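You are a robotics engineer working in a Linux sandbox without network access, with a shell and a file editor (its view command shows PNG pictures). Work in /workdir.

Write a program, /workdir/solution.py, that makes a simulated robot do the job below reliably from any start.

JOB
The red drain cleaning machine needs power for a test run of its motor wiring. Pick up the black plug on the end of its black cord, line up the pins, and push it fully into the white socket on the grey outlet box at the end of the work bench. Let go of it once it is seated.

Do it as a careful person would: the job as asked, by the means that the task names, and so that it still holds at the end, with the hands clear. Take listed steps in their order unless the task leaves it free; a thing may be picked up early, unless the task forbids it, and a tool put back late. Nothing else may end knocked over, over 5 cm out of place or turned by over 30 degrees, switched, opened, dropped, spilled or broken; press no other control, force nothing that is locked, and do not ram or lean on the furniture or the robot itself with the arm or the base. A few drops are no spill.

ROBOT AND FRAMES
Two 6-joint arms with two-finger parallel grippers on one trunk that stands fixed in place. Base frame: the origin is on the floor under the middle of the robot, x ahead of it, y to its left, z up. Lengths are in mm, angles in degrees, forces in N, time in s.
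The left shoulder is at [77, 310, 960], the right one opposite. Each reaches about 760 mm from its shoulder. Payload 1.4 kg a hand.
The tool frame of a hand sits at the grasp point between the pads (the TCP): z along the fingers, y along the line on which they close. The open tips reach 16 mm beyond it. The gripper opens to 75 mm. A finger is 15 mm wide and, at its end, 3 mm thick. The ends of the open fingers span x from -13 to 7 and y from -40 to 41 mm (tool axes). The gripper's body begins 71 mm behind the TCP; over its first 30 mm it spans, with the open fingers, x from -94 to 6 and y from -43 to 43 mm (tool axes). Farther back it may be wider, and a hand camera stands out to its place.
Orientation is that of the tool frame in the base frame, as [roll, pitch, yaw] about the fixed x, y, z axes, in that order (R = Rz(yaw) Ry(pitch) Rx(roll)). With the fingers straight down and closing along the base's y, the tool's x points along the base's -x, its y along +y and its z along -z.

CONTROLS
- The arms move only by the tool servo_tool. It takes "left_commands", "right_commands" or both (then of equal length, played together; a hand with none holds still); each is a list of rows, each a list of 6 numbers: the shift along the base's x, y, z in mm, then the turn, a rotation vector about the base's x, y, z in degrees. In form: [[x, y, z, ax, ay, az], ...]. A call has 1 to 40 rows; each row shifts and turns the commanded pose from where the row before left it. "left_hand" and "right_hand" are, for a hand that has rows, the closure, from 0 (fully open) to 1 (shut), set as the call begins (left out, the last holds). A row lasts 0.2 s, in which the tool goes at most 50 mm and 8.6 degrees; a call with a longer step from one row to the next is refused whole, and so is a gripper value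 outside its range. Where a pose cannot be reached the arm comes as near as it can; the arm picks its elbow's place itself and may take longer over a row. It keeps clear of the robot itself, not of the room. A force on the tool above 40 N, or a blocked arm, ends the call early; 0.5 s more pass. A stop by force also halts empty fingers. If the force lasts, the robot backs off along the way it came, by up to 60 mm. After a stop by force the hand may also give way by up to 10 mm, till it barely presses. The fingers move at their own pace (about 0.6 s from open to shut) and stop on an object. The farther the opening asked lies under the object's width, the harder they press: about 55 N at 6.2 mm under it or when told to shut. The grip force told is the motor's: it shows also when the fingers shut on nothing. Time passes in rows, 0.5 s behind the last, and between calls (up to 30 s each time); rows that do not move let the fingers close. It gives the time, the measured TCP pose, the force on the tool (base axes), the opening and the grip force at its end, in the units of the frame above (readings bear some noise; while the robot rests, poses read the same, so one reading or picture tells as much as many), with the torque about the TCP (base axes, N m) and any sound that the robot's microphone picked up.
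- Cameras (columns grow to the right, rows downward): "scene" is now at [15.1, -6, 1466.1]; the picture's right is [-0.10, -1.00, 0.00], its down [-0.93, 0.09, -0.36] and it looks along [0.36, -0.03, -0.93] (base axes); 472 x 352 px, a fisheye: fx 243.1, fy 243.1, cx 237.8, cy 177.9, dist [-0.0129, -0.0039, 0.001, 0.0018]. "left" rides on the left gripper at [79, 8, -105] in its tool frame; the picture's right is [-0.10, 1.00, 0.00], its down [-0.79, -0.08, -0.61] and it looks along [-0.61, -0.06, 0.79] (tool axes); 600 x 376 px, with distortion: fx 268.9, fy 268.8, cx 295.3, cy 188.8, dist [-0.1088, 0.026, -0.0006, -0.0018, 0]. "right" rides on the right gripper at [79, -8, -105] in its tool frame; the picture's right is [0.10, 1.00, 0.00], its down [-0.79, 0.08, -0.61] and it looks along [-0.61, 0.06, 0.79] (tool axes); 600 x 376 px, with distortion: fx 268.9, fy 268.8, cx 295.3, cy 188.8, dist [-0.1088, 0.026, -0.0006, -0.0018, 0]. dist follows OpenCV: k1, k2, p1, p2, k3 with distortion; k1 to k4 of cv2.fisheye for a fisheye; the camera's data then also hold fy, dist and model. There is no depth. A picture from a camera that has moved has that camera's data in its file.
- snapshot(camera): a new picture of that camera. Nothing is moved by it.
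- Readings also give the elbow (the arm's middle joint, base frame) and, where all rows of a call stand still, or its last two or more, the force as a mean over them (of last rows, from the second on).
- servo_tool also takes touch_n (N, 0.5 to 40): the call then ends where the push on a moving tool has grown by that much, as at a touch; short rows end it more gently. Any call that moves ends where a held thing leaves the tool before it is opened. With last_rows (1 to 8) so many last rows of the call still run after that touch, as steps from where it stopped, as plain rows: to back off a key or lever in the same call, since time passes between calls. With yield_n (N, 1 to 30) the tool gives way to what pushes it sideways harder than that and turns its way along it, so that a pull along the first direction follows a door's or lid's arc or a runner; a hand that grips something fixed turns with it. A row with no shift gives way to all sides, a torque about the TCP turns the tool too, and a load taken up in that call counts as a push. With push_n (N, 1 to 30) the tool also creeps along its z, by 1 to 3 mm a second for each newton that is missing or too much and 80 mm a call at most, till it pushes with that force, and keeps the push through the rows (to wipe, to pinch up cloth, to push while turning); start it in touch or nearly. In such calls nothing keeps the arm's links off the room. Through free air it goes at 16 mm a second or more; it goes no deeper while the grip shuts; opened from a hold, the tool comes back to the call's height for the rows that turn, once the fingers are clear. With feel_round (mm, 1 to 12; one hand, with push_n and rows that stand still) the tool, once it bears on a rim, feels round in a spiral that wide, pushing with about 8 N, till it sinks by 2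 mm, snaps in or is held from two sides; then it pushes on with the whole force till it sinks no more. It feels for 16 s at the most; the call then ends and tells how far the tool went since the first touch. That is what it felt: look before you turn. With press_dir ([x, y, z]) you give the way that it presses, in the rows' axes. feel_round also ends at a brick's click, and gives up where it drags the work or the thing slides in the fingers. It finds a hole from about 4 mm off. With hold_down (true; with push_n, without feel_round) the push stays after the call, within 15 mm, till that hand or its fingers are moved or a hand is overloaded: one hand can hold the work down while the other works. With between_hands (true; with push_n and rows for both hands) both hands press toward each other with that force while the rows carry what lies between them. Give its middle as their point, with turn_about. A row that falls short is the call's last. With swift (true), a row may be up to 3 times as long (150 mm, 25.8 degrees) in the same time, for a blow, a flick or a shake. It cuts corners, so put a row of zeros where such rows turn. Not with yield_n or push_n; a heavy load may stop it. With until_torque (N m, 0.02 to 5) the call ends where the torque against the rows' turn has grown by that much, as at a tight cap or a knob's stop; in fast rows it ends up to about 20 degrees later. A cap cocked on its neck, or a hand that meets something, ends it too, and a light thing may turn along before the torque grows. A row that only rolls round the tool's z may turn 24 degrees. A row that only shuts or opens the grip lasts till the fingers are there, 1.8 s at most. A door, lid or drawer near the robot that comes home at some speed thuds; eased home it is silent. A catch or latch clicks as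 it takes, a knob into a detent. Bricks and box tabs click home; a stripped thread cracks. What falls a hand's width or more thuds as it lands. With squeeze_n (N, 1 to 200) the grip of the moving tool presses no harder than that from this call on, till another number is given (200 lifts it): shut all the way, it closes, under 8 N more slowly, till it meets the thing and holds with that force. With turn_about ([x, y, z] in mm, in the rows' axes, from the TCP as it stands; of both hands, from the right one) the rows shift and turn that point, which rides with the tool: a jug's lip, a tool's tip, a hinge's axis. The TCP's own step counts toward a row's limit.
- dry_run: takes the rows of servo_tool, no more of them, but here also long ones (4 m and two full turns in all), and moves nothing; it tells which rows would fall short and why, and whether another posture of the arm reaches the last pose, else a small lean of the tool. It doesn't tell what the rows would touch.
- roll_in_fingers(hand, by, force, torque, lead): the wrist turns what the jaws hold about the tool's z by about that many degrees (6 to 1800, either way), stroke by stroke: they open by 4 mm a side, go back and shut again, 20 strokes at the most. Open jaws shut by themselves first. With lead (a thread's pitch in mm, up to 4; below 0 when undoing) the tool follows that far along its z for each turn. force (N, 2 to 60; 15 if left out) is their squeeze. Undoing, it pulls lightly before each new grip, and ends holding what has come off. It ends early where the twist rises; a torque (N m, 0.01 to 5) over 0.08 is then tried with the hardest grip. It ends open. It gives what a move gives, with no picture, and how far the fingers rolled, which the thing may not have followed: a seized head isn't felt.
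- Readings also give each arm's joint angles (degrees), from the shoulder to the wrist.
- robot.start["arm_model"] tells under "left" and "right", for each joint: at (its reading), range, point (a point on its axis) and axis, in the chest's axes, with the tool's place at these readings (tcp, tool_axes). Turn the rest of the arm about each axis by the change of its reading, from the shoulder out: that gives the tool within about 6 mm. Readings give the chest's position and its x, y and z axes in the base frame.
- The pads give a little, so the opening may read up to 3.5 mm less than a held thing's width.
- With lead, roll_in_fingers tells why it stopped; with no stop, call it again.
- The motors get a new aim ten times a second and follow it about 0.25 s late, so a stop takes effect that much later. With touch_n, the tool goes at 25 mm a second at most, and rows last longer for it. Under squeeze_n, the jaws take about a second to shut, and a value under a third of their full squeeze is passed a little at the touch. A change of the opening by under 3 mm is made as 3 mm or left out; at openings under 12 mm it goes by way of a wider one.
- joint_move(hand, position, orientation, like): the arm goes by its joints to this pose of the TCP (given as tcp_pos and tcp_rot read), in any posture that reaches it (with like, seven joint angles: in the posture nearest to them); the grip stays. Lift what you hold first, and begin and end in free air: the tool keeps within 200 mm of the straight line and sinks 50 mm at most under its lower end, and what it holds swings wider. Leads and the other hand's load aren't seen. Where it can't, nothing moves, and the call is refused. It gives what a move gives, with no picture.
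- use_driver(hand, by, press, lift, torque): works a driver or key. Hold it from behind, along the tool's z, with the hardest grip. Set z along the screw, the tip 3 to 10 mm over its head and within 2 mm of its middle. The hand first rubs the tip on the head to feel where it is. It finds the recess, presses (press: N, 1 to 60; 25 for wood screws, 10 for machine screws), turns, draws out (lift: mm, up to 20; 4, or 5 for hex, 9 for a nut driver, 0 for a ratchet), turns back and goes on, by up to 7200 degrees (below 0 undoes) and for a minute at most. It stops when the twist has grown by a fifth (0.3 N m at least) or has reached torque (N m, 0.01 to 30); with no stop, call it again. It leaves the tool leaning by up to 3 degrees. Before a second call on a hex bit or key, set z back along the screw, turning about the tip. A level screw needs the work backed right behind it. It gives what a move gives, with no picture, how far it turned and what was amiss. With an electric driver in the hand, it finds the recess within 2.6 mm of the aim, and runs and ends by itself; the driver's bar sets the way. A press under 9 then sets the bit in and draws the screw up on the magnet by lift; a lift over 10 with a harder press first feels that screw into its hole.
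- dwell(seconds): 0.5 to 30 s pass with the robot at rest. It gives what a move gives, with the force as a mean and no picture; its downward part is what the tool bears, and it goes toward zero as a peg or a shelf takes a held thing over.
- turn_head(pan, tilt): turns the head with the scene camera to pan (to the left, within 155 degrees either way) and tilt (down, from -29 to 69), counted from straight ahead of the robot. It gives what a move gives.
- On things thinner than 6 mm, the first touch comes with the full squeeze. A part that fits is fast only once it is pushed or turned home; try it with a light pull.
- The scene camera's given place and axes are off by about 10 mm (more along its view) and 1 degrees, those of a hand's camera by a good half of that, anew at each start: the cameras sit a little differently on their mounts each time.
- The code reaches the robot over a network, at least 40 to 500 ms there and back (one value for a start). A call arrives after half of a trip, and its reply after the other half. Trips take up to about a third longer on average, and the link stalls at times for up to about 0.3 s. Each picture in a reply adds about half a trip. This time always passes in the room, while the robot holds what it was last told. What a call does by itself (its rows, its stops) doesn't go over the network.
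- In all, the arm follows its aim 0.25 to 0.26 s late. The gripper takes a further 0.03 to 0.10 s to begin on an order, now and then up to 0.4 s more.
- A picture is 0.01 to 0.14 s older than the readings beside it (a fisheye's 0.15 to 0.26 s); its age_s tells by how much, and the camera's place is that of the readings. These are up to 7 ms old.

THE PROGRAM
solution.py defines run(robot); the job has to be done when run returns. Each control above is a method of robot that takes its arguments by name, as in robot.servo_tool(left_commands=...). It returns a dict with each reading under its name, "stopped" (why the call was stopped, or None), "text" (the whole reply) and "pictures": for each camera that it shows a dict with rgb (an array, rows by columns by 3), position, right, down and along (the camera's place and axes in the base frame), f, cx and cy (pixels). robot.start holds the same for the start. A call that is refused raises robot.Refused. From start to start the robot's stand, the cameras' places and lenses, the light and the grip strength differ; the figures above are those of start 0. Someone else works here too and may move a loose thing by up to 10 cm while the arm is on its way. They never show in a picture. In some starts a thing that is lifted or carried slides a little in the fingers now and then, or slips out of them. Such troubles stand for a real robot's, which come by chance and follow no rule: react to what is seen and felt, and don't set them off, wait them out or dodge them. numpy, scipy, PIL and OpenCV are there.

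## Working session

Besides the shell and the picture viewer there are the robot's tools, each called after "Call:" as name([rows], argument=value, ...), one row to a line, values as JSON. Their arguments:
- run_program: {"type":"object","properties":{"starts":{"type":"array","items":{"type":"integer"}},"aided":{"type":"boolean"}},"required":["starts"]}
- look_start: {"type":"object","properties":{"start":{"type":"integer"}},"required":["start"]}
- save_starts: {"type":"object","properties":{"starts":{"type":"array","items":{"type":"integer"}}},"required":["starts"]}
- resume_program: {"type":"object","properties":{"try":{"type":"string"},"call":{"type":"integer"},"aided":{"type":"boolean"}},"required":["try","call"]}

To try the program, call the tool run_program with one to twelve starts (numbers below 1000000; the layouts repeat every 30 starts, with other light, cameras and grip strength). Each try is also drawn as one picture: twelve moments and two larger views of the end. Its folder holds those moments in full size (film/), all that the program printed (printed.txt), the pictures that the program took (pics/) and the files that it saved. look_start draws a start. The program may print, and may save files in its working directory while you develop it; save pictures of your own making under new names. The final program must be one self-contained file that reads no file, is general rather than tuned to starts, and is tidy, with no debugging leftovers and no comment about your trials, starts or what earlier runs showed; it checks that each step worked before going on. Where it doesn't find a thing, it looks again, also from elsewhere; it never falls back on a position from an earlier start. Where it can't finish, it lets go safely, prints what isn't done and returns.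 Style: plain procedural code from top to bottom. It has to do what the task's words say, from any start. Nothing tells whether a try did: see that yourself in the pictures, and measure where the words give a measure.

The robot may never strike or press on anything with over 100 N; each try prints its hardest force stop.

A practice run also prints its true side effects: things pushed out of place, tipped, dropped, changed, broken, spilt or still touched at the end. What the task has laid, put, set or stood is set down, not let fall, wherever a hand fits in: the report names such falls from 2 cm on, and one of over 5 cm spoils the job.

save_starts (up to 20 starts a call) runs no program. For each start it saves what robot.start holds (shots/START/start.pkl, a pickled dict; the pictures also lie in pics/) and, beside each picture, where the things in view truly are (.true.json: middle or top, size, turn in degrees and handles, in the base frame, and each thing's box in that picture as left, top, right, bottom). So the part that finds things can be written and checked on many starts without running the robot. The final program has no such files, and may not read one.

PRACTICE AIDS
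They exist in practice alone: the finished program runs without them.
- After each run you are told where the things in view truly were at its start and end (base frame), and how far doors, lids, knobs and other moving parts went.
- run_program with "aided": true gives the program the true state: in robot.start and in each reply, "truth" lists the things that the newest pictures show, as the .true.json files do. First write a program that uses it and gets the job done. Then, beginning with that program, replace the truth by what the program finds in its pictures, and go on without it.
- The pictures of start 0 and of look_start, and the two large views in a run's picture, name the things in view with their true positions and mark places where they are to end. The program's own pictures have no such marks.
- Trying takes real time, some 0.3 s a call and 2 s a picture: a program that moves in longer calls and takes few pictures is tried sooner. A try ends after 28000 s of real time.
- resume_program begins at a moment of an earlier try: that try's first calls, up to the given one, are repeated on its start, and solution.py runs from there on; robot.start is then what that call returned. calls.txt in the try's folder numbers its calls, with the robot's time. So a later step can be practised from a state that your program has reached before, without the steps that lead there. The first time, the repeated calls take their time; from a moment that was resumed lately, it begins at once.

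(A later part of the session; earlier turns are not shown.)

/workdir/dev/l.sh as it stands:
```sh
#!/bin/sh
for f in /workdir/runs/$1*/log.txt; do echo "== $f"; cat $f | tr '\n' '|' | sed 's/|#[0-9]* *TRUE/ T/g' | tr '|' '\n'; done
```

```bash
cd /workdir; dev/l.sh 036 | grep -v 'aside\|bench\|cord'; python3 - <<'E'
import cv2,numpy as np,glob
rows=[]
for d in sorted(glob.glob('runs/036*')):
    fs=sorted(glob.glob(d+'/pics/*scene.png'))[1:5]
    if len(fs)==4: rows.append(np.hstack([cv2.resize(cv2.imread(f)[80:200,110:270],None,fx=2.5,fy=2.5,interpolation=cv2.INTER_CUBIC) for f in fs]))
cv2.imwrite('pics/a.png',np.vstack(rows))
E
```

```text
== /workdir/runs/036_start1/log.txt
#0 /workdir/runs/036_start1 [299.4, 146.1, 999.0]
#17 2 (([-140, 40, -220], 10, 70), ([-100, 40, -265], 20, 105))
#20 hung [686.0, 311.0, 777.0] -135.00 0 T  [-227.0,51.6,-183.0] -124.00 42
#22 waited [686.0, 311.0, 777.0] -135.00 0 T  [-226.3,50.9,-180.0] -124.00 43
#24 carried [686.0, 311.0, 777.0] -135.00 0 T  [-155.6,-94.8,-119.0] -122.00 50
== /workdir/runs/036_start14/log.txt
#0 /workdir/runs/036_start14 [299.3, 145.0, 998.8]
#15 1 (([-140, 70, -220], 10, 70), ([-110, 70, -255], 20, 105))
#18 hung [721.0, 276.0, 777.0] -135.00 0 T  [-229.1,87.7,-171.0] -132.00 39
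#20 waited [721.0, 276.0, 777.0] -135.00 0 T  [-228.4,85.6,-171.0] -133.00 39
#22 carried [721.0, 276.0, 777.0] -135.00 0 T  [-147.1,-89.1,-118.0] -128.00 47
== /workdir/runs/036_start16/log.txt
#0 /workdir/runs/036_start16 [260.1, 465.9, 997.8]
#16 0 (([-120, 80, -250], 10, 70), ([-85, 80, -285], 20, 105))
#19 hung [686.0, 311.0, 777.0] -135.00 1 T  [-212.1,113.1,-206.0] -133.00 40
#21 waited [686.0, 312.0, 777.0] -135.00 1 T  [-212.8,112.4,-203.0] -133.00 40
#23 carried [686.0, 311.0, 777.0] -135.00 0 T  [-159.8,-75.0,-129.0] -130.00 47
```

View /workdir/pics/a.png

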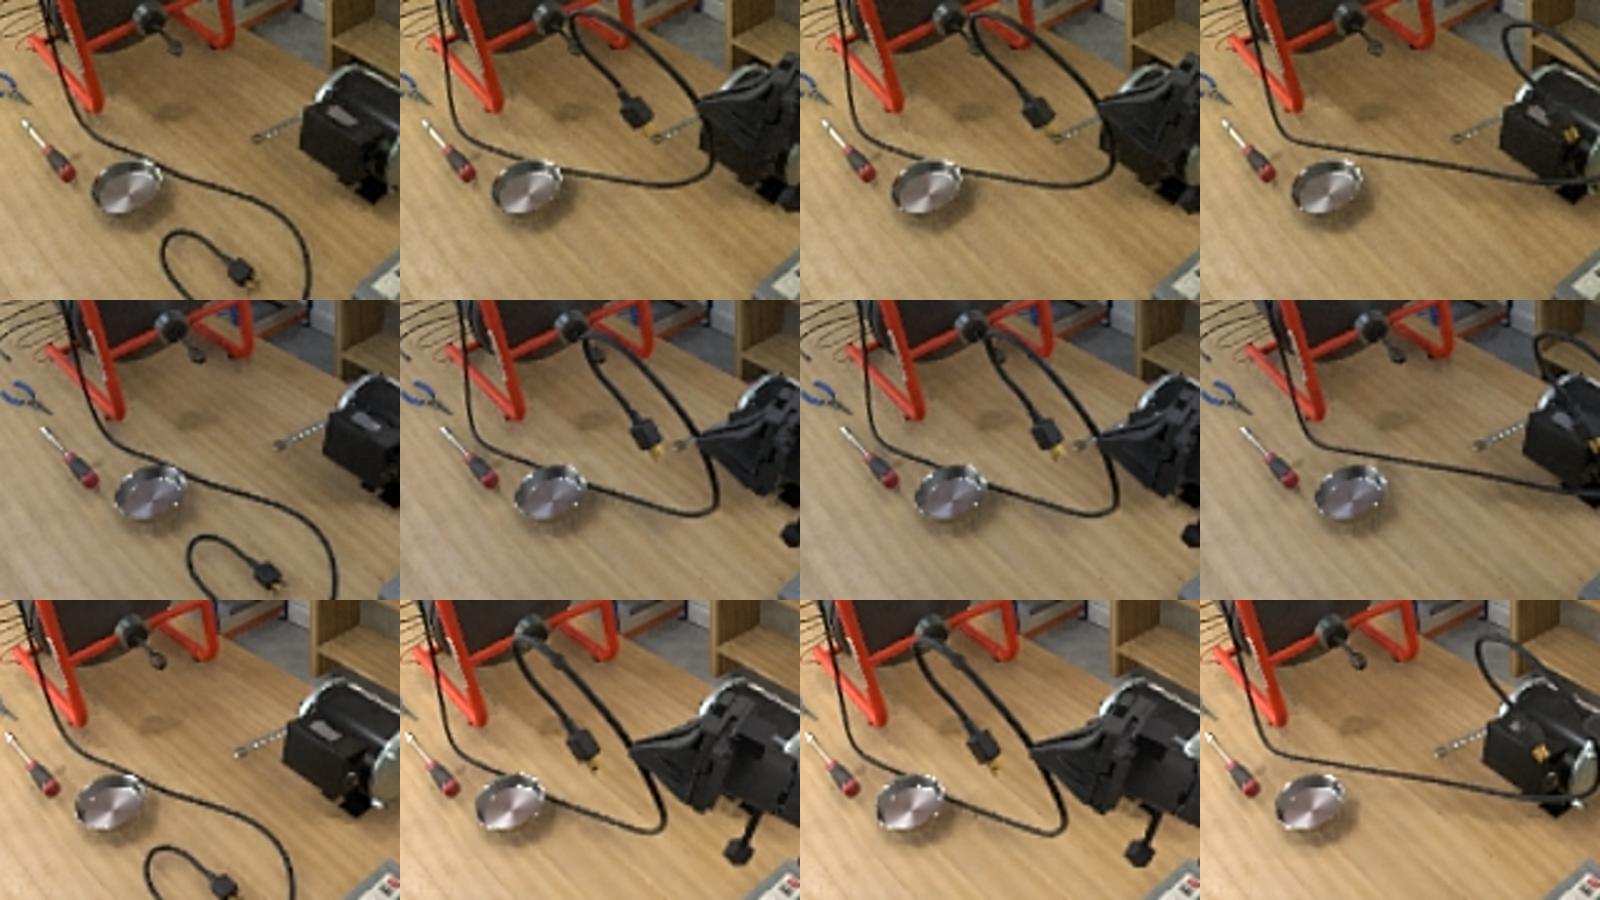

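```bash
cd /workdir; ls; wc -l src/*; cat src/a_head.py src/b_arm.py
```

```text
dev
pics
runs
shots
solution.py
src
start0
   72 src/a_head.py
  164 src/b_arm.py
  210 src/c_cam.py
   49 src/d_shapes.py
   93 src/e_find.py
  105 src/f_cord.py
  101 src/g_plug.py
  141 src/h_socket.py
   90 src/z_run.py
 1025 total
"""Plug the drain cleaner's cord into the bench outlet.

The right hand lifts the cord so that the plug hangs free, the left hand takes the
plug from its ground side, lines it up with the socket by its camera and pushes it home.
"""
import cv2
import numpy as np
from scipy import ndimage
from scipy.spatial import ConvexHull
from scipy.spatial.transform import Rotation

HANDS = ('left', 'right')
UP = np.array([0., 0., 1.])


# ---------------------------------------------------------------- geometry
# A pose is a pair (position in mm, rotation matrix).

def unit(v):
    v = np.asarray(v, float)
    return v / np.linalg.norm(v, axis=-1, keepdims=True)


def heading(azimuth):
    return np.array([np.cos(np.radians(azimuth)), np.sin(np.radians(azimuth)), 0.])


def azimuth_of(v):
    return np.degrees(np.arctan2(v[1], v[0]))


def turned(vector):
    return Rotation.from_rotvec(np.asarray(vector, float), degrees=True).as_matrix()


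def turn_of(R):
    return Rotation.from_matrix(R).as_rotvec(degrees=True)


def frame(z, x):
    z = unit(z)
    x = unit(x - z * np.dot(x, z))
    return np.column_stack([x, np.cross(z, x), z])


def leaning(azimuth, lean):
    """Tool axes with the fingers leaning from straight down toward an azimuth."""
    s, c = np.sin(np.radians(lean)), np.cos(np.radians(lean))
    return frame(s * heading(azimuth) - c * UP, -c * heading(azimuth) - s * UP)


def chain(a, b):
    return a[0] + a[1] @ b[0], a[1] @ b[1]


def inverse(a):
    return -a[1].T @ a[0], a[1].T


def shifted(a, shift):
    return a[0] + shift, a[1]


def placed(a, points):
    return np.asarray(points, float) @ a[1].T + a[0]


def apart(a, b):
    """Distance (mm) and angle (degrees) between two poses."""
    return np.linalg.norm(a[0] - b[0]), np.linalg.norm(turn_of(a[1] @ b[1].T))


# ---------------------------------------------------------------- the arms

JOINT_RANGE = np.array([[-148, 173], [-88, 118], [2, 175], [-88, 88], [2, 178], [-118, 118]], float)
JOINT_PLAY = np.array([0.1, 0.85, 0.25, 0.1, 0.1, 0.15])    # degrees that friction holds a joint back
JOINT_STIFFNESS = np.array([80., 80., 80., 10., 10., 10.])    # N m a radian
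SIDE = {'left': -1., 'right': 1.}
UPPER_ARM, FOREARM, FOREARM_BEND = 264., np.hypot(245, 60), np.degrees(np.arctan2(60, 245))


def shoulder(hand):
    return np.array([60., -300. * SIDE[hand], 960.])


def joints_for(hand, pose):
    """Joint angles for a tool pose, and their margin to the nearest limit (below 0: out of reach)."""
    side, x, z = SIDE[hand], pose[1][:, 0], pose[1][:, 2]
    wrist = pose[0] - 44. * x - 166.3 * z - shoulder(hand)
    swing = azimuth_of(wrist)
    ahead, across = heading(swing), heading(swing + 90)
    link = unit(z - (z @ across) * across)
    x0 = np.cross(across, link)
    r, h = (wrist - 74 * link) @ ahead - 20, (wrist - 74 * link)[2]
    span = np.hypot(r, h)
    bend = np.arccos(np.clip((span ** 2 - UPPER_ARM ** 2 - FOREARM ** 2) / (2 * UPPER_ARM * FOREARM), -1, 1))
    lift = np.degrees(np.arctan2(r, h) - np.arctan2(FOREARM * np.sin(bend), UPPER_ARM + FOREARM * np.cos(bend)))
    elbow = np.degrees(bend) + FOREARM_BEND
    pitch = (np.degrees(np.arctan2(link @ ahead, link[2])) - lift - elbow + 180) % 360 - 180
    yaw = 90 - side * np.degrees(np.arcsin(np.clip(z @ across, -1, 1)))
    roll = side * np.degrees(np.arctan2(np.cross(x0, x) @ z, x0 @ x))
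    q = np.array([side * swing, lift, elbow, pitch, yaw, roll])
    return q, min((q - JOINT_RANGE[:, 0]).min(), (JOINT_RANGE[:, 1] - q).min(), (UPPER_ARM + FOREARM - span) / 2)


def margin(hand, pose):
    return joints_for(hand, pose)[1]


def pose_for(hand, q):
    side = SIDE[hand]
    ahead, across = heading(side * q[0]), heading(side * q[0] + 90)
    angles = np.radians([q[1], q[1] + q[2], q[1] + q[2] - 90, q[1] + q[2] + q[3]])
    links = np.outer(np.sin(angles), ahead) + np.outer(np.cos(angles), UP)
    wrist = shoulder(hand) + 20 * ahead + np.array([UPPER_ARM, 245, 60, 74]) @ links
    x0 = np.cross(across, links[3])
    z = turned(x0 * side * (q[4] - 90)) @ links[3]
    x = turned(z * side * q[5]) @ x0
    return wrist + 44 * x + 166.3 * z, frame(z, x)


def difference(a, b):
    return np.append(a[0] - b[0], turn_of(a[1] @ b[1].T))


def slopes_at(hand, q):
    """How the tool shifts (mm) and turns (degrees) for a degree of each joint."""
    return np.column_stack([100 * difference(pose_for(hand, q + d), pose_for(hand, q)) for d in 0.01 * np.eye(6)])


def tool_pose(state, hand):
    reading = state['reading']
    return (np.array(reading[hand + '_tcp_pos'], float),
            Rotation.from_euler('xyz', reading[hand + '_tcp_rot'], degrees=True).as_matrix())


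def opening(state, hand):
    return state['reading'][hand + '_opening']


def between(hand, a, b, count):
    """Poses from a to b: on a straight line if the arm can follow one, else by its joints."""
    parts = np.arange(1, count + 1) / count
    turn = turn_of(b[1] @ a[1].T)
    line = [(a[0] + t * (b[0] - a[0]), turned(t * turn) @ a[1]) for t in parts]
    if min(margin(hand, a), margin(hand, b)) < 0 or all(margin(hand, pose) > 0.5 for pose in line[:-1]):
        return line
    qa, qb = joints_for(hand, a)[0], joints_for(hand, b)[0]
    return [pose_for(hand, qa + t * (qb - qa)) for t in parts[:-1]] + [b]


def rows_along(start, path):
    return [[*map(float, b[0] - a[0]), *map(float, turn_of(b[1] @ a[1].T))] for a, b in zip([start] + path, path)]


def follow(state, paths, **options):
    """Leads the hands' aims along their paths, a pose a row. True if nothing stopped them."""
    rows = {hand + '_commands': rows_along(state['aim'][hand], path) for hand, path in paths.items()}
    state['reading'] = state['robot'].servo_tool(**rows, **options)
    for hand, path in paths.items():
        q = [joints_for(hand, pose)[0] for pose in [state['aim'][hand]] + path]
        for change in np.diff(q, axis=0):
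            state['play'][hand] = np.clip(state['play'][hand] + change / JOINT_PLAY, -1, 1)
        state['aim'][hand] = tool_pose(state, hand) if state['reading']['stopped'] else path[-1]
    return not state['reading']['stopped']


def move(state, step=35., rest=1, widths=None, **goals):
    """Moves one or both hands to their goals at `step` mm a row, setting the given openings."""
    options = {hand + '_hand': float(np.clip(1 - width / 75, 0, 1)) for hand, width in (widths or {}).items()}
    count = 1
    while True:
        paths = {hand: between(hand, state['aim'][hand], goal, count) for hand, goal in goals.items()}
        rows = np.array([rows_along(state['aim'][hand], path) for hand, path in paths.items()])
        excess = max(np.linalg.norm(rows[..., :3], axis=-1).max() / step,
                     np.linalg.norm(rows[..., 3:], axis=-1).max() / min(8., step / 3))
        if excess <= 1 or count > 150:
            break
        count = max(count + 1, int(count * excess))
    paths = {hand: path + [path[-1]] * rest for hand, path in paths.items()}
    return all(follow(state, {hand: path[i:i + 40] for hand, path in paths.items()}, **options)
               for i in range(0, count + rest, 40))


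def set_opening(state, hand, width):
    move(state, rest=4, widths={hand: width}, **{hand: state['aim'][hand]})
    return opening(state, hand)


def press(state, hand, direction, force, rows=10, **options):
    """Lets a hand creep on in a direction until it presses with a force."""
    follow(state, {hand: [state['aim'][hand]] * rows}, push_n=force, press_dir=list(map(float, direction)), **options)
    state['aim'][hand] = tool_pose(state, hand)


def settle(state, hand):
    """Takes the pose at which a free hand has come to rest as the one that it was aimed at."""
    q = joints_for(hand, tool_pose(state, hand))[0]
    state['aim'][hand] = pose_for(hand, q + state['play'][hand] * JOINT_PLAY)


def steer(state, hand, goal, within=0.8, tries=5, step=20.):
    """Brings the measured tool pose to the goal, making up for the joints' friction and load.

    The second joint sticks most, so the others make up for a small error of it.
    """
    for _ in range(tries):
        now = tool_pose(state, hand)
        distance, angle = apart(now, goal)
        if distance < within and angle < 0.5 + within:
            break
        q = joints_for(hand, now)[0]
        missing = joints_for(hand, goal)[0] - q
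        if abs(missing[1]) < 0.4 and np.abs(missing).max() < 3:
            slopes = slopes_at(hand, q)
            slopes[:, 1] = 0
            missing = np.linalg.lstsq(slopes, difference(goal, now), rcond=1e-6)[0]
        slack = np.where(np.abs(missing) < 0.05, 0, np.sign(missing) - state['play'][hand]) * JOINT_PLAY
        aim = pose_for(hand, joints_for(hand, state['aim'][hand])[0] + missing + slack)
        if margin(hand, aim) < 0 or not move(state, step=step, **{hand: aim}):
            return False
    return True


def loaded(state, hand, pose, force):
    """The aim beyond a pose at which the hand exerts a force (N, base axes): each joint leads by what it will give."""
    torques = np.degrees(slopes_at(hand, joints_for(hand, tool_pose(state, hand))[0])[:3].T @ force / 1000)
    return pose_for(hand, joints_for(hand, pose)[0] + np.degrees(torques / JOINT_STIFFNESS))


def begin(robot):
    state = {'robot': robot, 'reading': robot.start, 'mount': {}, 'play': {hand: np.zeros(6) for hand in HANDS}}
    state['aim'] = {hand: tool_pose(state, hand) for hand in HANDS}
    return state
```

```bash
cd /workdir; cat src/c_cam.py src/d_shapes.py
```

```text
# ---------------------------------------------------------------- pictures

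DARK, LIGHT, BRASS, GREY, RED = range(5)    # the ways in which a part stands out from what is round it


def view_of(picture):
    """A picture with its camera's pose, and with one map for each way of standing out."""
    rgb = picture['rgb'].astype(np.float32)
    light = rgb.mean(axis=2) / max(np.percentile(rgb, 80), 40.) * 0.75
    soft = cv2.GaussianBlur(rgb, (0, 0), 0.6)
    r, g, b = np.moveaxis(soft / (soft.sum(axis=2, keepdims=True) + 90), 2, 0)
    axes = np.column_stack([picture['right'], picture['down'], picture['along']])
    return {'camera': (np.array(picture['position'], float), Rotation.from_matrix(axes).as_matrix()),
            'focus': np.array([picture['f'], picture['fy']]), 'centre': np.array([picture['cx'], picture['cy']]),
            'dist': np.array(picture['dist'], float), 'fisheye': picture['model'] == 'fisheye', 'rgb': rgb,
            'maps': np.array([-light, light, 2.5 * ((r + g) / 2 - b), 2.5 * (b - r), 2 * (r - g)], np.float32)}


def pixels_of(view, points):
    """Where points, given in the base frame, show in the picture."""
    x, y, z = np.moveaxis((points - view['camera'][0]) @ view['camera'][1], -1, 0)
    k = view['dist']
    if view['fisheye']:
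        side = np.hypot(x, y) + 1e-9
        t = np.arctan2(side, z)
        scale = t * np.polyval([*k[::-1], 1], t * t) / side
        u, v = x * scale, y * scale
    else:
        x, y = x / np.maximum(z, 1), y / np.maximum(z, 1)
        r2 = np.minimum(x * x + y * y, 3)
        scale = np.polyval([k[4], k[1], k[0], 1], r2)
        u = x * scale + 2 * k[2] * x * y + k[3] * (r2 + 2 * x * x)
        v = y * scale + 2 * k[3] * x * y + k[2] * (r2 + 2 * y * y)
    return np.stack([u, v], -1) * view['focus'] + view['centre']


def ray_of(view, pixel):
    matrix = np.diag([*view['focus'], 1.])
    matrix[:2, 2] = view['centre']
    undistort = cv2.fisheye.undistortPoints if view['fisheye'] else cv2.undistortPoints
    x, y = undistort(np.array(pixel, float).reshape(1, 1, 2), matrix, view['dist']).ravel()
    return view['camera'][1] @ unit([x, y, 1])


def inside(view, pixels, border=0):
    height, width = view['rgb'].shape[:2]
    return ((pixels >= border) & (pixels <= [width - 1 - border, height - 1 - border])).all(axis=-1)


def sampled(image, pixels):
    return ndimage.map_coordinates(image, [pixels[..., 1], pixels[..., 0]], order=1, mode='nearest')


# ---------------------------------------------------------------- fitting a shape's outline to pictures
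# A shape is a list of convex parts. A part without a way of standing out only hides others.

def part(points, way=None, weight=1.):
    hull = ConvexHull(points)
    return {'points': hull.points[hull.vertices], 'planes': np.unique(hull.equations.round(6), axis=0),
            'way': way, 'weight': weight}


def block(xs, ys, zs, radius=0.):
    """Corner points of a block between the given limits, rounded by a radius."""
    limits = np.array([xs, ys, zs], float) + [radius, -radius]
    corners = np.array([[x, y, z] for x in limits[0] for y in limits[1] for z in limits[2]])
    if radius == 0:
        return corners
    octant = unit([[i, j, 3 - i - j] for i in range(4) for j in range(4 - i)])
    return np.vstack([c + radius * octant * np.sign(c - corners.mean(axis=0)) for c in corners])


def rod(x, y, *rings):
    """Points of a round part along z, given by rings of (z, radius)."""
    return np.array([[x, y, z] + radius * heading(a) for z, radius in rings for a in range(0, 360, 20)])


def entry_along(planes, eye, rays):
    """How far along each ray (1: its end) it enters a convex part; infinite where it misses."""
    rate, depth = rays @ planes[:, :3].T, -(planes[:, :3] @ eye + planes[:, 3])
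    t = depth / np.where(np.abs(rate) < 1e-9, 1e-9, rate)
    enter, leave = np.where(rate < -1e-9, t, 0).max(axis=1), np.where(rate > -1e-9, t, np.inf).min(axis=1)
    return np.where(enter < leave, enter, np.inf)


def outline(view, shape, pose, spacing=2.):
    """Points on the visible outline of a shape: (points, pixels, outward normals, ways, weights)."""
    eye = placed(inverse(pose), view['camera'][0])
    found = []
    for own in shape:
        if own['way'] is None:
            continue
        seen = placed(chain(inverse(view['camera']), pose), own['points'])
        flat = (seen[:, :2] / np.maximum(seen[:, 2:], 1) * view['focus']).astype(np.float32)
        ring = cv2.convexHull(flat, returnPoints=False).ravel()
        ring = np.append(ring, ring[0])
        along = np.append(0, np.cumsum(np.linalg.norm(np.diff(flat[ring], axis=0), axis=1)))
        at = np.linspace(0, along[-1], int(np.clip(along[-1] / spacing, 6, 400)), endpoint=False) + 0.3
        points, before, after = (np.column_stack([np.interp(at + d, along, c) for c in own['points'][ring].T])
                                 for d in (0, -0.2, 0.2))
        pixels = pixels_of(view, placed(pose, points))
        tangents = pixels_of(view, placed(pose, after)) - pixels_of(view, placed(pose, before))
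        normals = unit(tangents[:, ::-1] * [1, -1] + 1e-12)
        keep = inside(view, pixels, 3)
        for other in shape:
            if other is not own:
                limit = np.inf if other['way'] == own['way'] else 0.998
                keep &= entry_along(other['planes'], eye, points - eye) >= limit
        for other, where in view.get('screens', []):
            start = placed(inverse(where), view['camera'][0])
            keep &= np.isinf(entry_along(other['planes'], start, placed(chain(inverse(where), pose), points) - start))
        count = keep.sum()
        found.append((points[keep], pixels[keep], normals[keep], np.full(count, own['way']), np.full(count, own['weight'])))
    return [np.concatenate(column) for column in zip(*found)]


def edges_near(view, pixels, normals, ways, reach):
    """For each outline point: how far along its normal the picture's edge lies, and how clear it is (0 to 1)."""
    steps = np.arange(-reach - 1, reach + 1.01, 0.5)
    spots = pixels[:, None] + steps[:, None] * normals[:, None]
    sideways = normals[:, None, ::-1] * [0.8, -0.8]
    profiles = np.zeros(spots.shape[:2])
    for way in np.unique(ways):
        rows = ways == way
        profiles[rows] = sum(sampled(view['maps'][way], spots[rows] + k * sideways[rows]) for k in (-1, 0, 1)) / 3
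    fall = -2 * ndimage.gaussian_filter1d(profiles, 1.4, axis=1, order=1, mode='nearest')
    peak = (fall[:, 1:-1] >= fall[:, :-2]) & (fall[:, 1:-1] > fall[:, 2:])
    worth = np.sqrt(np.maximum(fall[:, 1:-1], 0)) * np.exp(-0.5 * (steps[1:-1] / reach) ** 2) * peak
    best, rows = worth.argmax(axis=1) + 1, np.arange(len(pixels))
    a, b, c = fall[rows, best - 1], fall[rows, best], fall[rows, best + 1]
    offsets = steps[best] + np.clip(0.25 * (a - c) / np.minimum(a - 2 * b + c, -1e-9), -0.25, 0.25)
    return offsets, np.clip((b - 0.006) / 0.025, 0, 1) * (worth.max(axis=1) > 0)


def nudged(pose, change):
    """A pose shifted (mm) and turned (degrees) along its own axes."""
    return chain(pose, (change[:3], turned(change[3:])))


def fit(views, shape, guess, spread, reaches=(8, 6, 4, 3, 2, 2, 2), start=None):
    """The pose at which a shape's outline lies best on the edges of the views, and the share of it that does.

    `spread` tells how far off the guess may be, along and about its own axes.
    """
    pose, share = start or guess, 0.
    trust = np.diag(1 / np.array(spread, float) ** 2)
    for reach in reaches:
        slopes, offsets, weights, wholes = [], [], [], []
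        for view in views:
            points, pixels, normals, ways, weight = outline(view, shape, pose)
            offset, clear = edges_near(view, pixels, normals, ways, reach)
            moved = [pixels_of(view, placed(nudged(pose, d), points)) - pixels for d in 0.01 * np.eye(6)]
            slopes.append(100 * np.einsum('kij,ij->ik', moved, normals))
            offsets.append(offset)
            weights.append(clear * weight)
            wholes.append(weight)
        slope, offset, weight, whole = map(np.concatenate, (slopes, offsets, weights, wholes))
        if len(offset) < 12:
            return pose, 0.
        off = chain(inverse(guess), pose)
        gone, change = np.append(off[0], turn_of(off[1])), np.zeros(6)
        for scale in (1., 0.6, 0.4, 0.3):
            robust = weight / (1 + ((offset - slope @ change) / (scale * reach)) ** 2) ** 2 / (0.25 * reach) ** 2 / 4
            change = np.linalg.solve(slope.T * robust @ slope + trust, slope.T * robust @ offset - trust @ gone)
        share = weight @ (np.abs(offset - slope @ change) < 1) / whole.sum()
        pose = nudged(pose, change)
    return pose, share


def edge_map(view, way, direction):
    """How well each pixel looks like an edge whose outward normal has this direction (in sixteenths of a turn)."""
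    known = view.setdefault('edges', {})
    if (way, direction) not in known:
        gy, gx = np.gradient(cv2.GaussianBlur(view['maps'][way], (0, 0), 0.9))
        size = np.hypot(gx, gy) + 1e-6
        nx, ny, _ = heading(direction * 22.5)
        facing = np.maximum(-(gx * nx + gy * ny) / size, 0)
        known[way, direction] = cv2.blur((np.tanh(size / 0.035) * facing ** 4).astype(np.float32), (2, 2))
    return known[way, direction]


def search(view, shape, guesses, window, keep=4):
    """The best poses when each guess is slid over the picture by up to `window` pixels."""
    results = []
    for guess in guesses:
        _, pixels, normals, ways, weights = outline(view, shape, guess, spacing=3.)
        if len(pixels) < 12:
            continue
        directions = np.round(np.degrees(np.arctan2(normals[:, 1], normals[:, 0])) / 22.5).astype(int) % 16
        total = np.zeros((2 * window + 1,) * 2, np.float32)
        for (u, v), way, direction, weight in zip(np.round(pixels).astype(int) - window, ways, directions, weights):
            patch = edge_map(view, way, direction)[max(v, 0):v + len(total), max(u, 0):u + len(total)]
            total[max(-v, 0):, max(-u, 0):][:patch.shape[0], :patch.shape[1]] += weight * patch
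        slide = np.array(np.unravel_index(total.argmax(), total.shape))[::-1] - window
        old, new = ray_of(view, pixels.mean(axis=0)), ray_of(view, pixels.mean(axis=0) + slide)
        swing = turned(np.degrees(np.cross(old, new)))
        eye = view['camera'][0]
        results.append((total.max() / weights.sum(), (eye + swing @ (guess[0] - eye), swing @ guess[1])))
    return [pose for _, pose in sorted(results, key=lambda result: -result[0])[:keep]]


def locate(view, shape, guess, spread, window, rolls=(0,), ranges=(1,)):
    """Searches round a guess, rolled about the line of sight and at several ranges, and fits the best finds."""
    eye = view['camera'][0]
    sight = guess[0] - eye
    guesses = [(eye + k * sight, turned(roll * unit(sight)) @ guess[1]) for roll in rolls for k in ranges]
    fits = [fit([view], shape, guess, spread, (4, 3, 2, 2, 2), start) for start in search(view, shape, guesses, window)]
    return max(fits, key=lambda result: result[1], default=(guess, 0.))


# ---------------------------------------------------------------- the things
# The plug's frame lies in its face, with z along the pins and y toward the ground pin.
# The outlet's frame is that of the seated plug.

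PLUG = [part(block([-15, 15], [-12, 12], [-34, 0], 4.7), DARK),
        part(rod(0, 0, (-33, 7), (-52.5, 5.6)), DARK),
        part(rod(0, 0, (-52, 4), (-66, 4)), DARK, 0.01),
        part(rod(0, 7.5, (-1, 2.2), (18.4, 2.2)), BRASS),
        part(block([5.4, 7.3], [-5.7, 1.1], [-1, 15.6]), BRASS),
        part(block([-7.3, -5.4], [-5.7, 1.1], [-1, 15.6]), BRASS)]
PLUG_AGAINST_LIGHT = [{**piece, 'way': DARK} for piece in PLUG]
OUTLET = [part(block([-16.5, 16.5], [-13.5, 13.5], [0, 4]), LIGHT),                 # socket
          part(block([-16.5, 16.5], [-53.1, -13], [2.8, 4]), LIGHT),               # plate
          part(block([-8.6, 8.6], [-32.5, -22.7], [-2.6, 2.7]), DARK),             # test button
          part(block([-8.6, 8.6], [-48, -38.2], [-2.6, 2.7]), RED),                # reset button
          part(block([17.9, 33], [-39.3, -31.5], [3.9, 4]), DARK),                 # display
          part(block([-35.2, 35.2], [-76.6, 37.1], [4.1, 47.3], 4), GREY, 0.5),    # box
          part(block([30, 70], [-32, -8], [14, 90], 8), GREY, 0.001)]              # conduit


def fingers(width):
    """The two fingers in the tool's frame: the tips exactly, the rest roughly and on the large side."""
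    tip = np.array([[1, 0, 15.5], [7.6, 0, 15.5], [1, 2.7, 15.2], [7.6, 2.7, 15.2], *block([-32.6, 7.2], [0, 7.7], [-12, -12])])
    root = np.vstack([block([-33.6, 8.2], [-1, 8.7], [-10, -10]), block([-78, 10], [-1, 35], [-55, -55])])
    return [part((points + [0, width / 2, 0]) * [1, side, 1], DARK, weight)
            for side in (-1, 1) for points, weight in ((tip, 1.), (root, 0.001))]


def take_view(state, camera):
    """A new view. A hand's camera is put where its fingertips showed it to be, and they screen off what they hide."""
    reply = state['robot'].snapshot(camera=camera)
    view = view_of(reply['pictures'][camera])
    if camera in state['mount']:
        tool = tool_pose(state, camera)
        view['camera'] = chain(view['camera'], state['mount'][camera])
        view['screens'] = [(finger, tool) for finger in fingers(opening(state, camera) - 1)]
    return view


def find_mount(state, hand):
    """Measures from the open fingertips how the hand's camera sits. True if they were clear to see."""
    state['mount'].pop(hand, None)
    view, tool = take_view(state, hand), tool_pose(state, hand)
    seen, share = locate(view, fingers(opening(state, hand)), tool, [6, 6, 6, 0.6, 0.6, 0.6], 36,
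                         ranges=np.arange(0.88, 1.13, 0.02))
    state['mount'][hand] = chain(inverse(view['camera']), chain(chain(tool, inverse(seen)), view['camera']))
    return share > 0.65
```

```bash
cd /workdir; cat src/e_find.py src/f_cord.py
```

```text
# ---------------------------------------------------------------- finding things from above

CELL = 2.5                                  # mm a pixel in a top view
AREA = np.array([[200., -550.], [1000., 550.]])
BENCH_GUESS = 760.                          # a work bench's usual height; the hands feel for it later
STRIDE = 6.                                 # mm between the points of a traced cord


def top_view(view, height):
    """The picture laid out on a level plane: rows along x, columns along y."""
    x, y = np.meshgrid(*(np.arange(low, high, CELL) for low, high in AREA.T), indexing='ij')
    pixels = pixels_of(view, np.dstack([x, y, np.full_like(x, height)])).astype(np.float32)
    return np.maximum(cv2.remap(view['rgb'], pixels, None, cv2.INTER_CUBIC), 0)


def in_top_view(image, points):
    return sampled(image, ((points[..., :2] - AREA[0]) / CELL)[..., ::-1])


def disc(diameter):
    size = int(diameter / CELL / 2) * 2 + 1
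    return cv2.getStructuringElement(cv2.MORPH_ELLIPSE, (size, size))


def outlet_from_above(view):
    """The outlet's rough pose, from its grey top with white plate, black and red button; None if not seen."""
    height = BENCH_GUESS + OUTLET[5]['points'][:, 2].max()
    top = top_view(view, height)
    r, g, b = np.moveaxis(top / (cv2.blur(top.mean(axis=2), (41, 41))[..., None] + 20), 2, 0)
    colours = np.dstack([(r + g + b) / 3, 1.5 * (r - g), 1.5 * (g - b)]).astype(np.float32)
    patches = [(0, [1.4, 0.05, 0.1]), (1, [1.3, 0.05, 0.1]), (2, [0.4, 0, 0]), (3, [0.8, 0.8, 0.05])]
    best, pose = 0., None
    for yaw in range(0, 360, 10):
        axes = frame(-UP, heading(yaw))
        pattern = np.full((27, 27, 3), [0.8, 0, 0], np.float32)
        for index, colour in patches:
            corners = (OUTLET[index]['points'] + [0, 20, 0]) @ axes.T[:, 1::-1] / CELL + 13
            cv2.fillConvexPoly(pattern, cv2.convexHull(np.round(corners * 16).astype(np.int32)), colour, shift=4)
        match = cv2.matchTemplate(colours, cv2.GaussianBlur(pattern, (0, 0), 1), cv2.TM_CCOEFF_NORMED)
        if match.max() > best:
            middle = AREA[0] + CELL * (np.array(np.unravel_index(match.argmax(), match.shape)) + 13)
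            best, pose = match.max(), (np.append(middle, height) + 20 * axes[:, 1], axes)
    pose, share = fit([view], OUTLET, pose, [5, 5, 0.1, 0.1, 0.1, 6], (3, 2, 2, 2))
    return pose if best > 0.65 and share > 0.6 else None


def traced_from(ridge, start, steps=100):
    """The best smooth path along a thin dark line from a point, and how clear it is at each of its points."""
    ways = np.arange(0., 360., 10.)
    paths = np.tile(np.append(start, 0.), (len(ways), 1, 1))
    scores = np.zeros(len(ways))
    for step in range(steps):
        bends = np.array([0.]) if step < 4 else np.array([-15, -8, -3, 0, 3, 8, 15.])
        parents = np.repeat(np.arange(len(ways)), len(bends))
        bend = np.tile(bends, len(ways))
        way = ways[parents] + bend
        ahead = np.column_stack([np.cos(np.radians(way)), np.sin(np.radians(way))])
        point = paths[parents, -1, :2] + STRIDE * ahead
        middle, left, right = (in_top_view(ridge, point + d * ahead[:, ::-1] * [-1, 1]) for d in (0, -11, 11))
        clear = middle - (step >= 4) * (left + right) / 2
        score = scores[parents] + clear - 0.0006 * bend ** 2
        order = np.argsort(-score)
        _, first = np.unique(np.round(np.column_stack([point / 2, way % 360 / 6]))[order], axis=0, return_index=True)
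        kept = order[np.sort(first)[:150]]
        paths = np.concatenate([paths[parents[kept]], np.column_stack([point, clear])[kept, None]], axis=1)
        ways, scores = way[kept], score[kept]
    return paths[0, :, :2], paths[0, :, 2]


def cord_from_above(view, bench):
    """Points along the cord, from the middle of the plug on; None if not seen.

    The plug is a dark lump of its own size with bare wood round it, from which a long dark line runs.
    """
    top = top_view(view, bench + 5)
    light = top.mean(axis=2)
    ground = cv2.morphologyEx(cv2.medianBlur(light, 5), cv2.MORPH_CLOSE, disc(70))
    dark = 1 - light / (cv2.blur(ground, (9, 9)) + 5)
    wood = ((top[..., 0] - top[..., 2] > 0.35 * light + 5) & (dark < 0.4)).astype(np.float32)
    ring = disc(100) - np.pad(disc(60), 8)
    bare = np.clip((cv2.filter2D(wood, -1, ring / ring.sum()) - 0.45) / 0.35, 0, 1)
    lumps = cv2.GaussianBlur(cv2.morphologyEx(dark, cv2.MORPH_OPEN, disc(20)), (0, 0), 3)
    lumps *= bare * (1 - cv2.blur(wood, (7, 7)))
    peaks = np.argwhere((lumps == cv2.dilate(lumps, disc(40))) & (lumps > 0.15))
    best, cord = 0.1, None
    for peak in sorted(peaks, key=lambda peak: -lumps[tuple(peak)])[:6]:
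        path, clear = traced_from(dark, AREA[0] + CELL * peak)
        worth = np.sort(clear[5:75])[:50].mean() * lumps[tuple(peak)]
        if worth > best:
            best, cord = worth, np.column_stack([path, np.full(len(path), bench + 4)])
    return cord


# ---------------------------------------------------------------- picking up the cord

PARKED = {'left': (np.array([340., 400., 1020.]), leaning(0, 15)),
          'right': (np.array([300., -400., 1020.]), leaning(0, 15))}
HOLD = 340.             # mm along the cord from the plug to where the right hand holds it
PAD = 14.               # mm from the TCP to the part of the fingertips that takes the cord


def survey(state):
    """Looks over the bench with the head, turning it until both the outlet and the cord were seen."""
    outlet = cord = None
    for pan, tilt in ((0, 52), (15, 45), (-15, 58), (30, 58), (-30, 45)):
        state['robot'].turn_head(pan=pan, tilt=tilt)
        view = take_view(state, 'scene')
        outlet = outlet or outlet_from_above(view)
        cord = cord_from_above(view, BENCH_GUESS) if cord is None else cord
        if outlet and cord is not None:
            break
    return outlet, cord


def lying_plug(cord, roll=0.):
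    """The pose of a plug that lies at the start of a cord, ground pin down unless it has rolled."""
    pins = unit(cord[0] - cord[6])
    return cord[0] + 17 * pins + 8 * UP, frame(pins, np.cross(pins, UP)) @ turned([0, 0, roll])


def grip_on_cord(hand, cord, wanted, leeway):
    """The best reachable grip within `leeway` of `wanted` mm along the cord, with the plug's side ahead; or None."""
    options = []
    for index in range(int((wanted - leeway) / STRIDE), int((wanted + leeway) / STRIDE) + 1):
        along = azimuth_of(cord[index - 3] - cord[index + 3])
        for skew in (0, -10, 10, -20, 20):
            for lean in (36, 40, 30, 44):
                R = leaning(along + skew, lean)
                pose = (cord[index] - PAD * R[:, 2], R)
                if min(margin(hand, shifted(pose, height * UP)) for height in (-15, 60)) > 5:
                    options.append((abs(index * STRIDE - wanted) / 10 + abs(skew) / 10 + abs(lean - 37) / 6, index, pose))
    return min(options, key=lambda option: option[0], default=(0, 0, None))[1:]


def cord_aside(view, cord, index, across):
    """How far along `across` the cord truly lies from its point `index`; None if it isn't there."""
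    shifts = np.arange(-40., 41.)
    light = sampled(view['rgb'].mean(axis=2), pixels_of(view, cord[index - 2:index + 4] + shifts[:, None, None] * across))
    light = ndimage.gaussian_filter1d(light, 2, axis=0)
    contrast = 1 - (light[10:-10] / (np.minimum(light[:-20], light[20:]) + 5)).mean(axis=1)
    say('aside', shifts[10 + contrast.argmax()], contrast.max())
    return shifts[10 + contrast.argmax()] if contrast.max() > 0.3 else None


def holds_cord(state):
    return 5 < opening(state, 'right') < 11


def raised(grip, height):
    """A pose over a grip on the bench, drawn back a little."""
    return shifted(grip, height * (UP - 0.3 * grip[1][:, 2] * [1, 1, 0]))


def pick_up_cord(state, cord):
    """Takes the cord from the bench with the right hand. The pose in which it took it, or None."""
    index, grip = grip_on_cord('right', cord, HOLD, 40)
    if grip is None:
        return None
    above = shifted(grip, 60 * UP)
    if not (move(state, right=raised(grip, 160), widths={'right': 45}, rest=0)
            and move(state, right=above) and steer(state, 'right', above, within=5, tries=1)):
        return None

    guess = lying_plug(cord)
    plug, share = locate(take_view(state, 'right'), PLUG, guess, [20, 20, 20, 5, 10, 5], 70, (-5, 0, 5),
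                         (0.85, 0.92, 1, 1.08, 1.15))
    shift, height = np.zeros(3), 45.
    if share > 0.55:
        shift, height = placed(plug, [0, 0, -17]) - placed(guess, [0, 0, -17]), 25.
    say('bench plug', share, shift)
    sayplug('')
    cord, near = cord + shift, shifted(grip, shift + height * UP)
    if not (move(state, step=15, right=near) and steer(state, 'right', near, within=2, tries=2)):
        return None
    aside = cord_aside(take_view(state, 'right'), cord, index, grip[1][:, 1])
    if aside is None or not steer(state, 'right', shifted(near, aside * grip[1][:, 1]), within=3, tries=2):
        return None

    press(state, 'right', -UP, 6, rows=int(height / 2))
    press(state, 'right', -UP, 6, rows=6, right_hand=1.)
    say('cord', opening(state, 'right'))
    sayplug('')
    if not holds_cord(state):
        return None
    grip = tool_pose(state, 'right')
    move(state, step=15, right=raised(grip, 170))
    settle(state, 'right')
    return grip if holds_cord(state) else None


def let_go_of_cord(state):
    """Opens the right hand and lifts it away."""
    set_opening(state, 'right', 35)
    aim = state['aim']['right']
    if aim[0][2] < BENCH_GUESS + 150:
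        move(state, step=15, right=shifted(aim, 70 * UP - 50 * aim[1][:, 2]))
```

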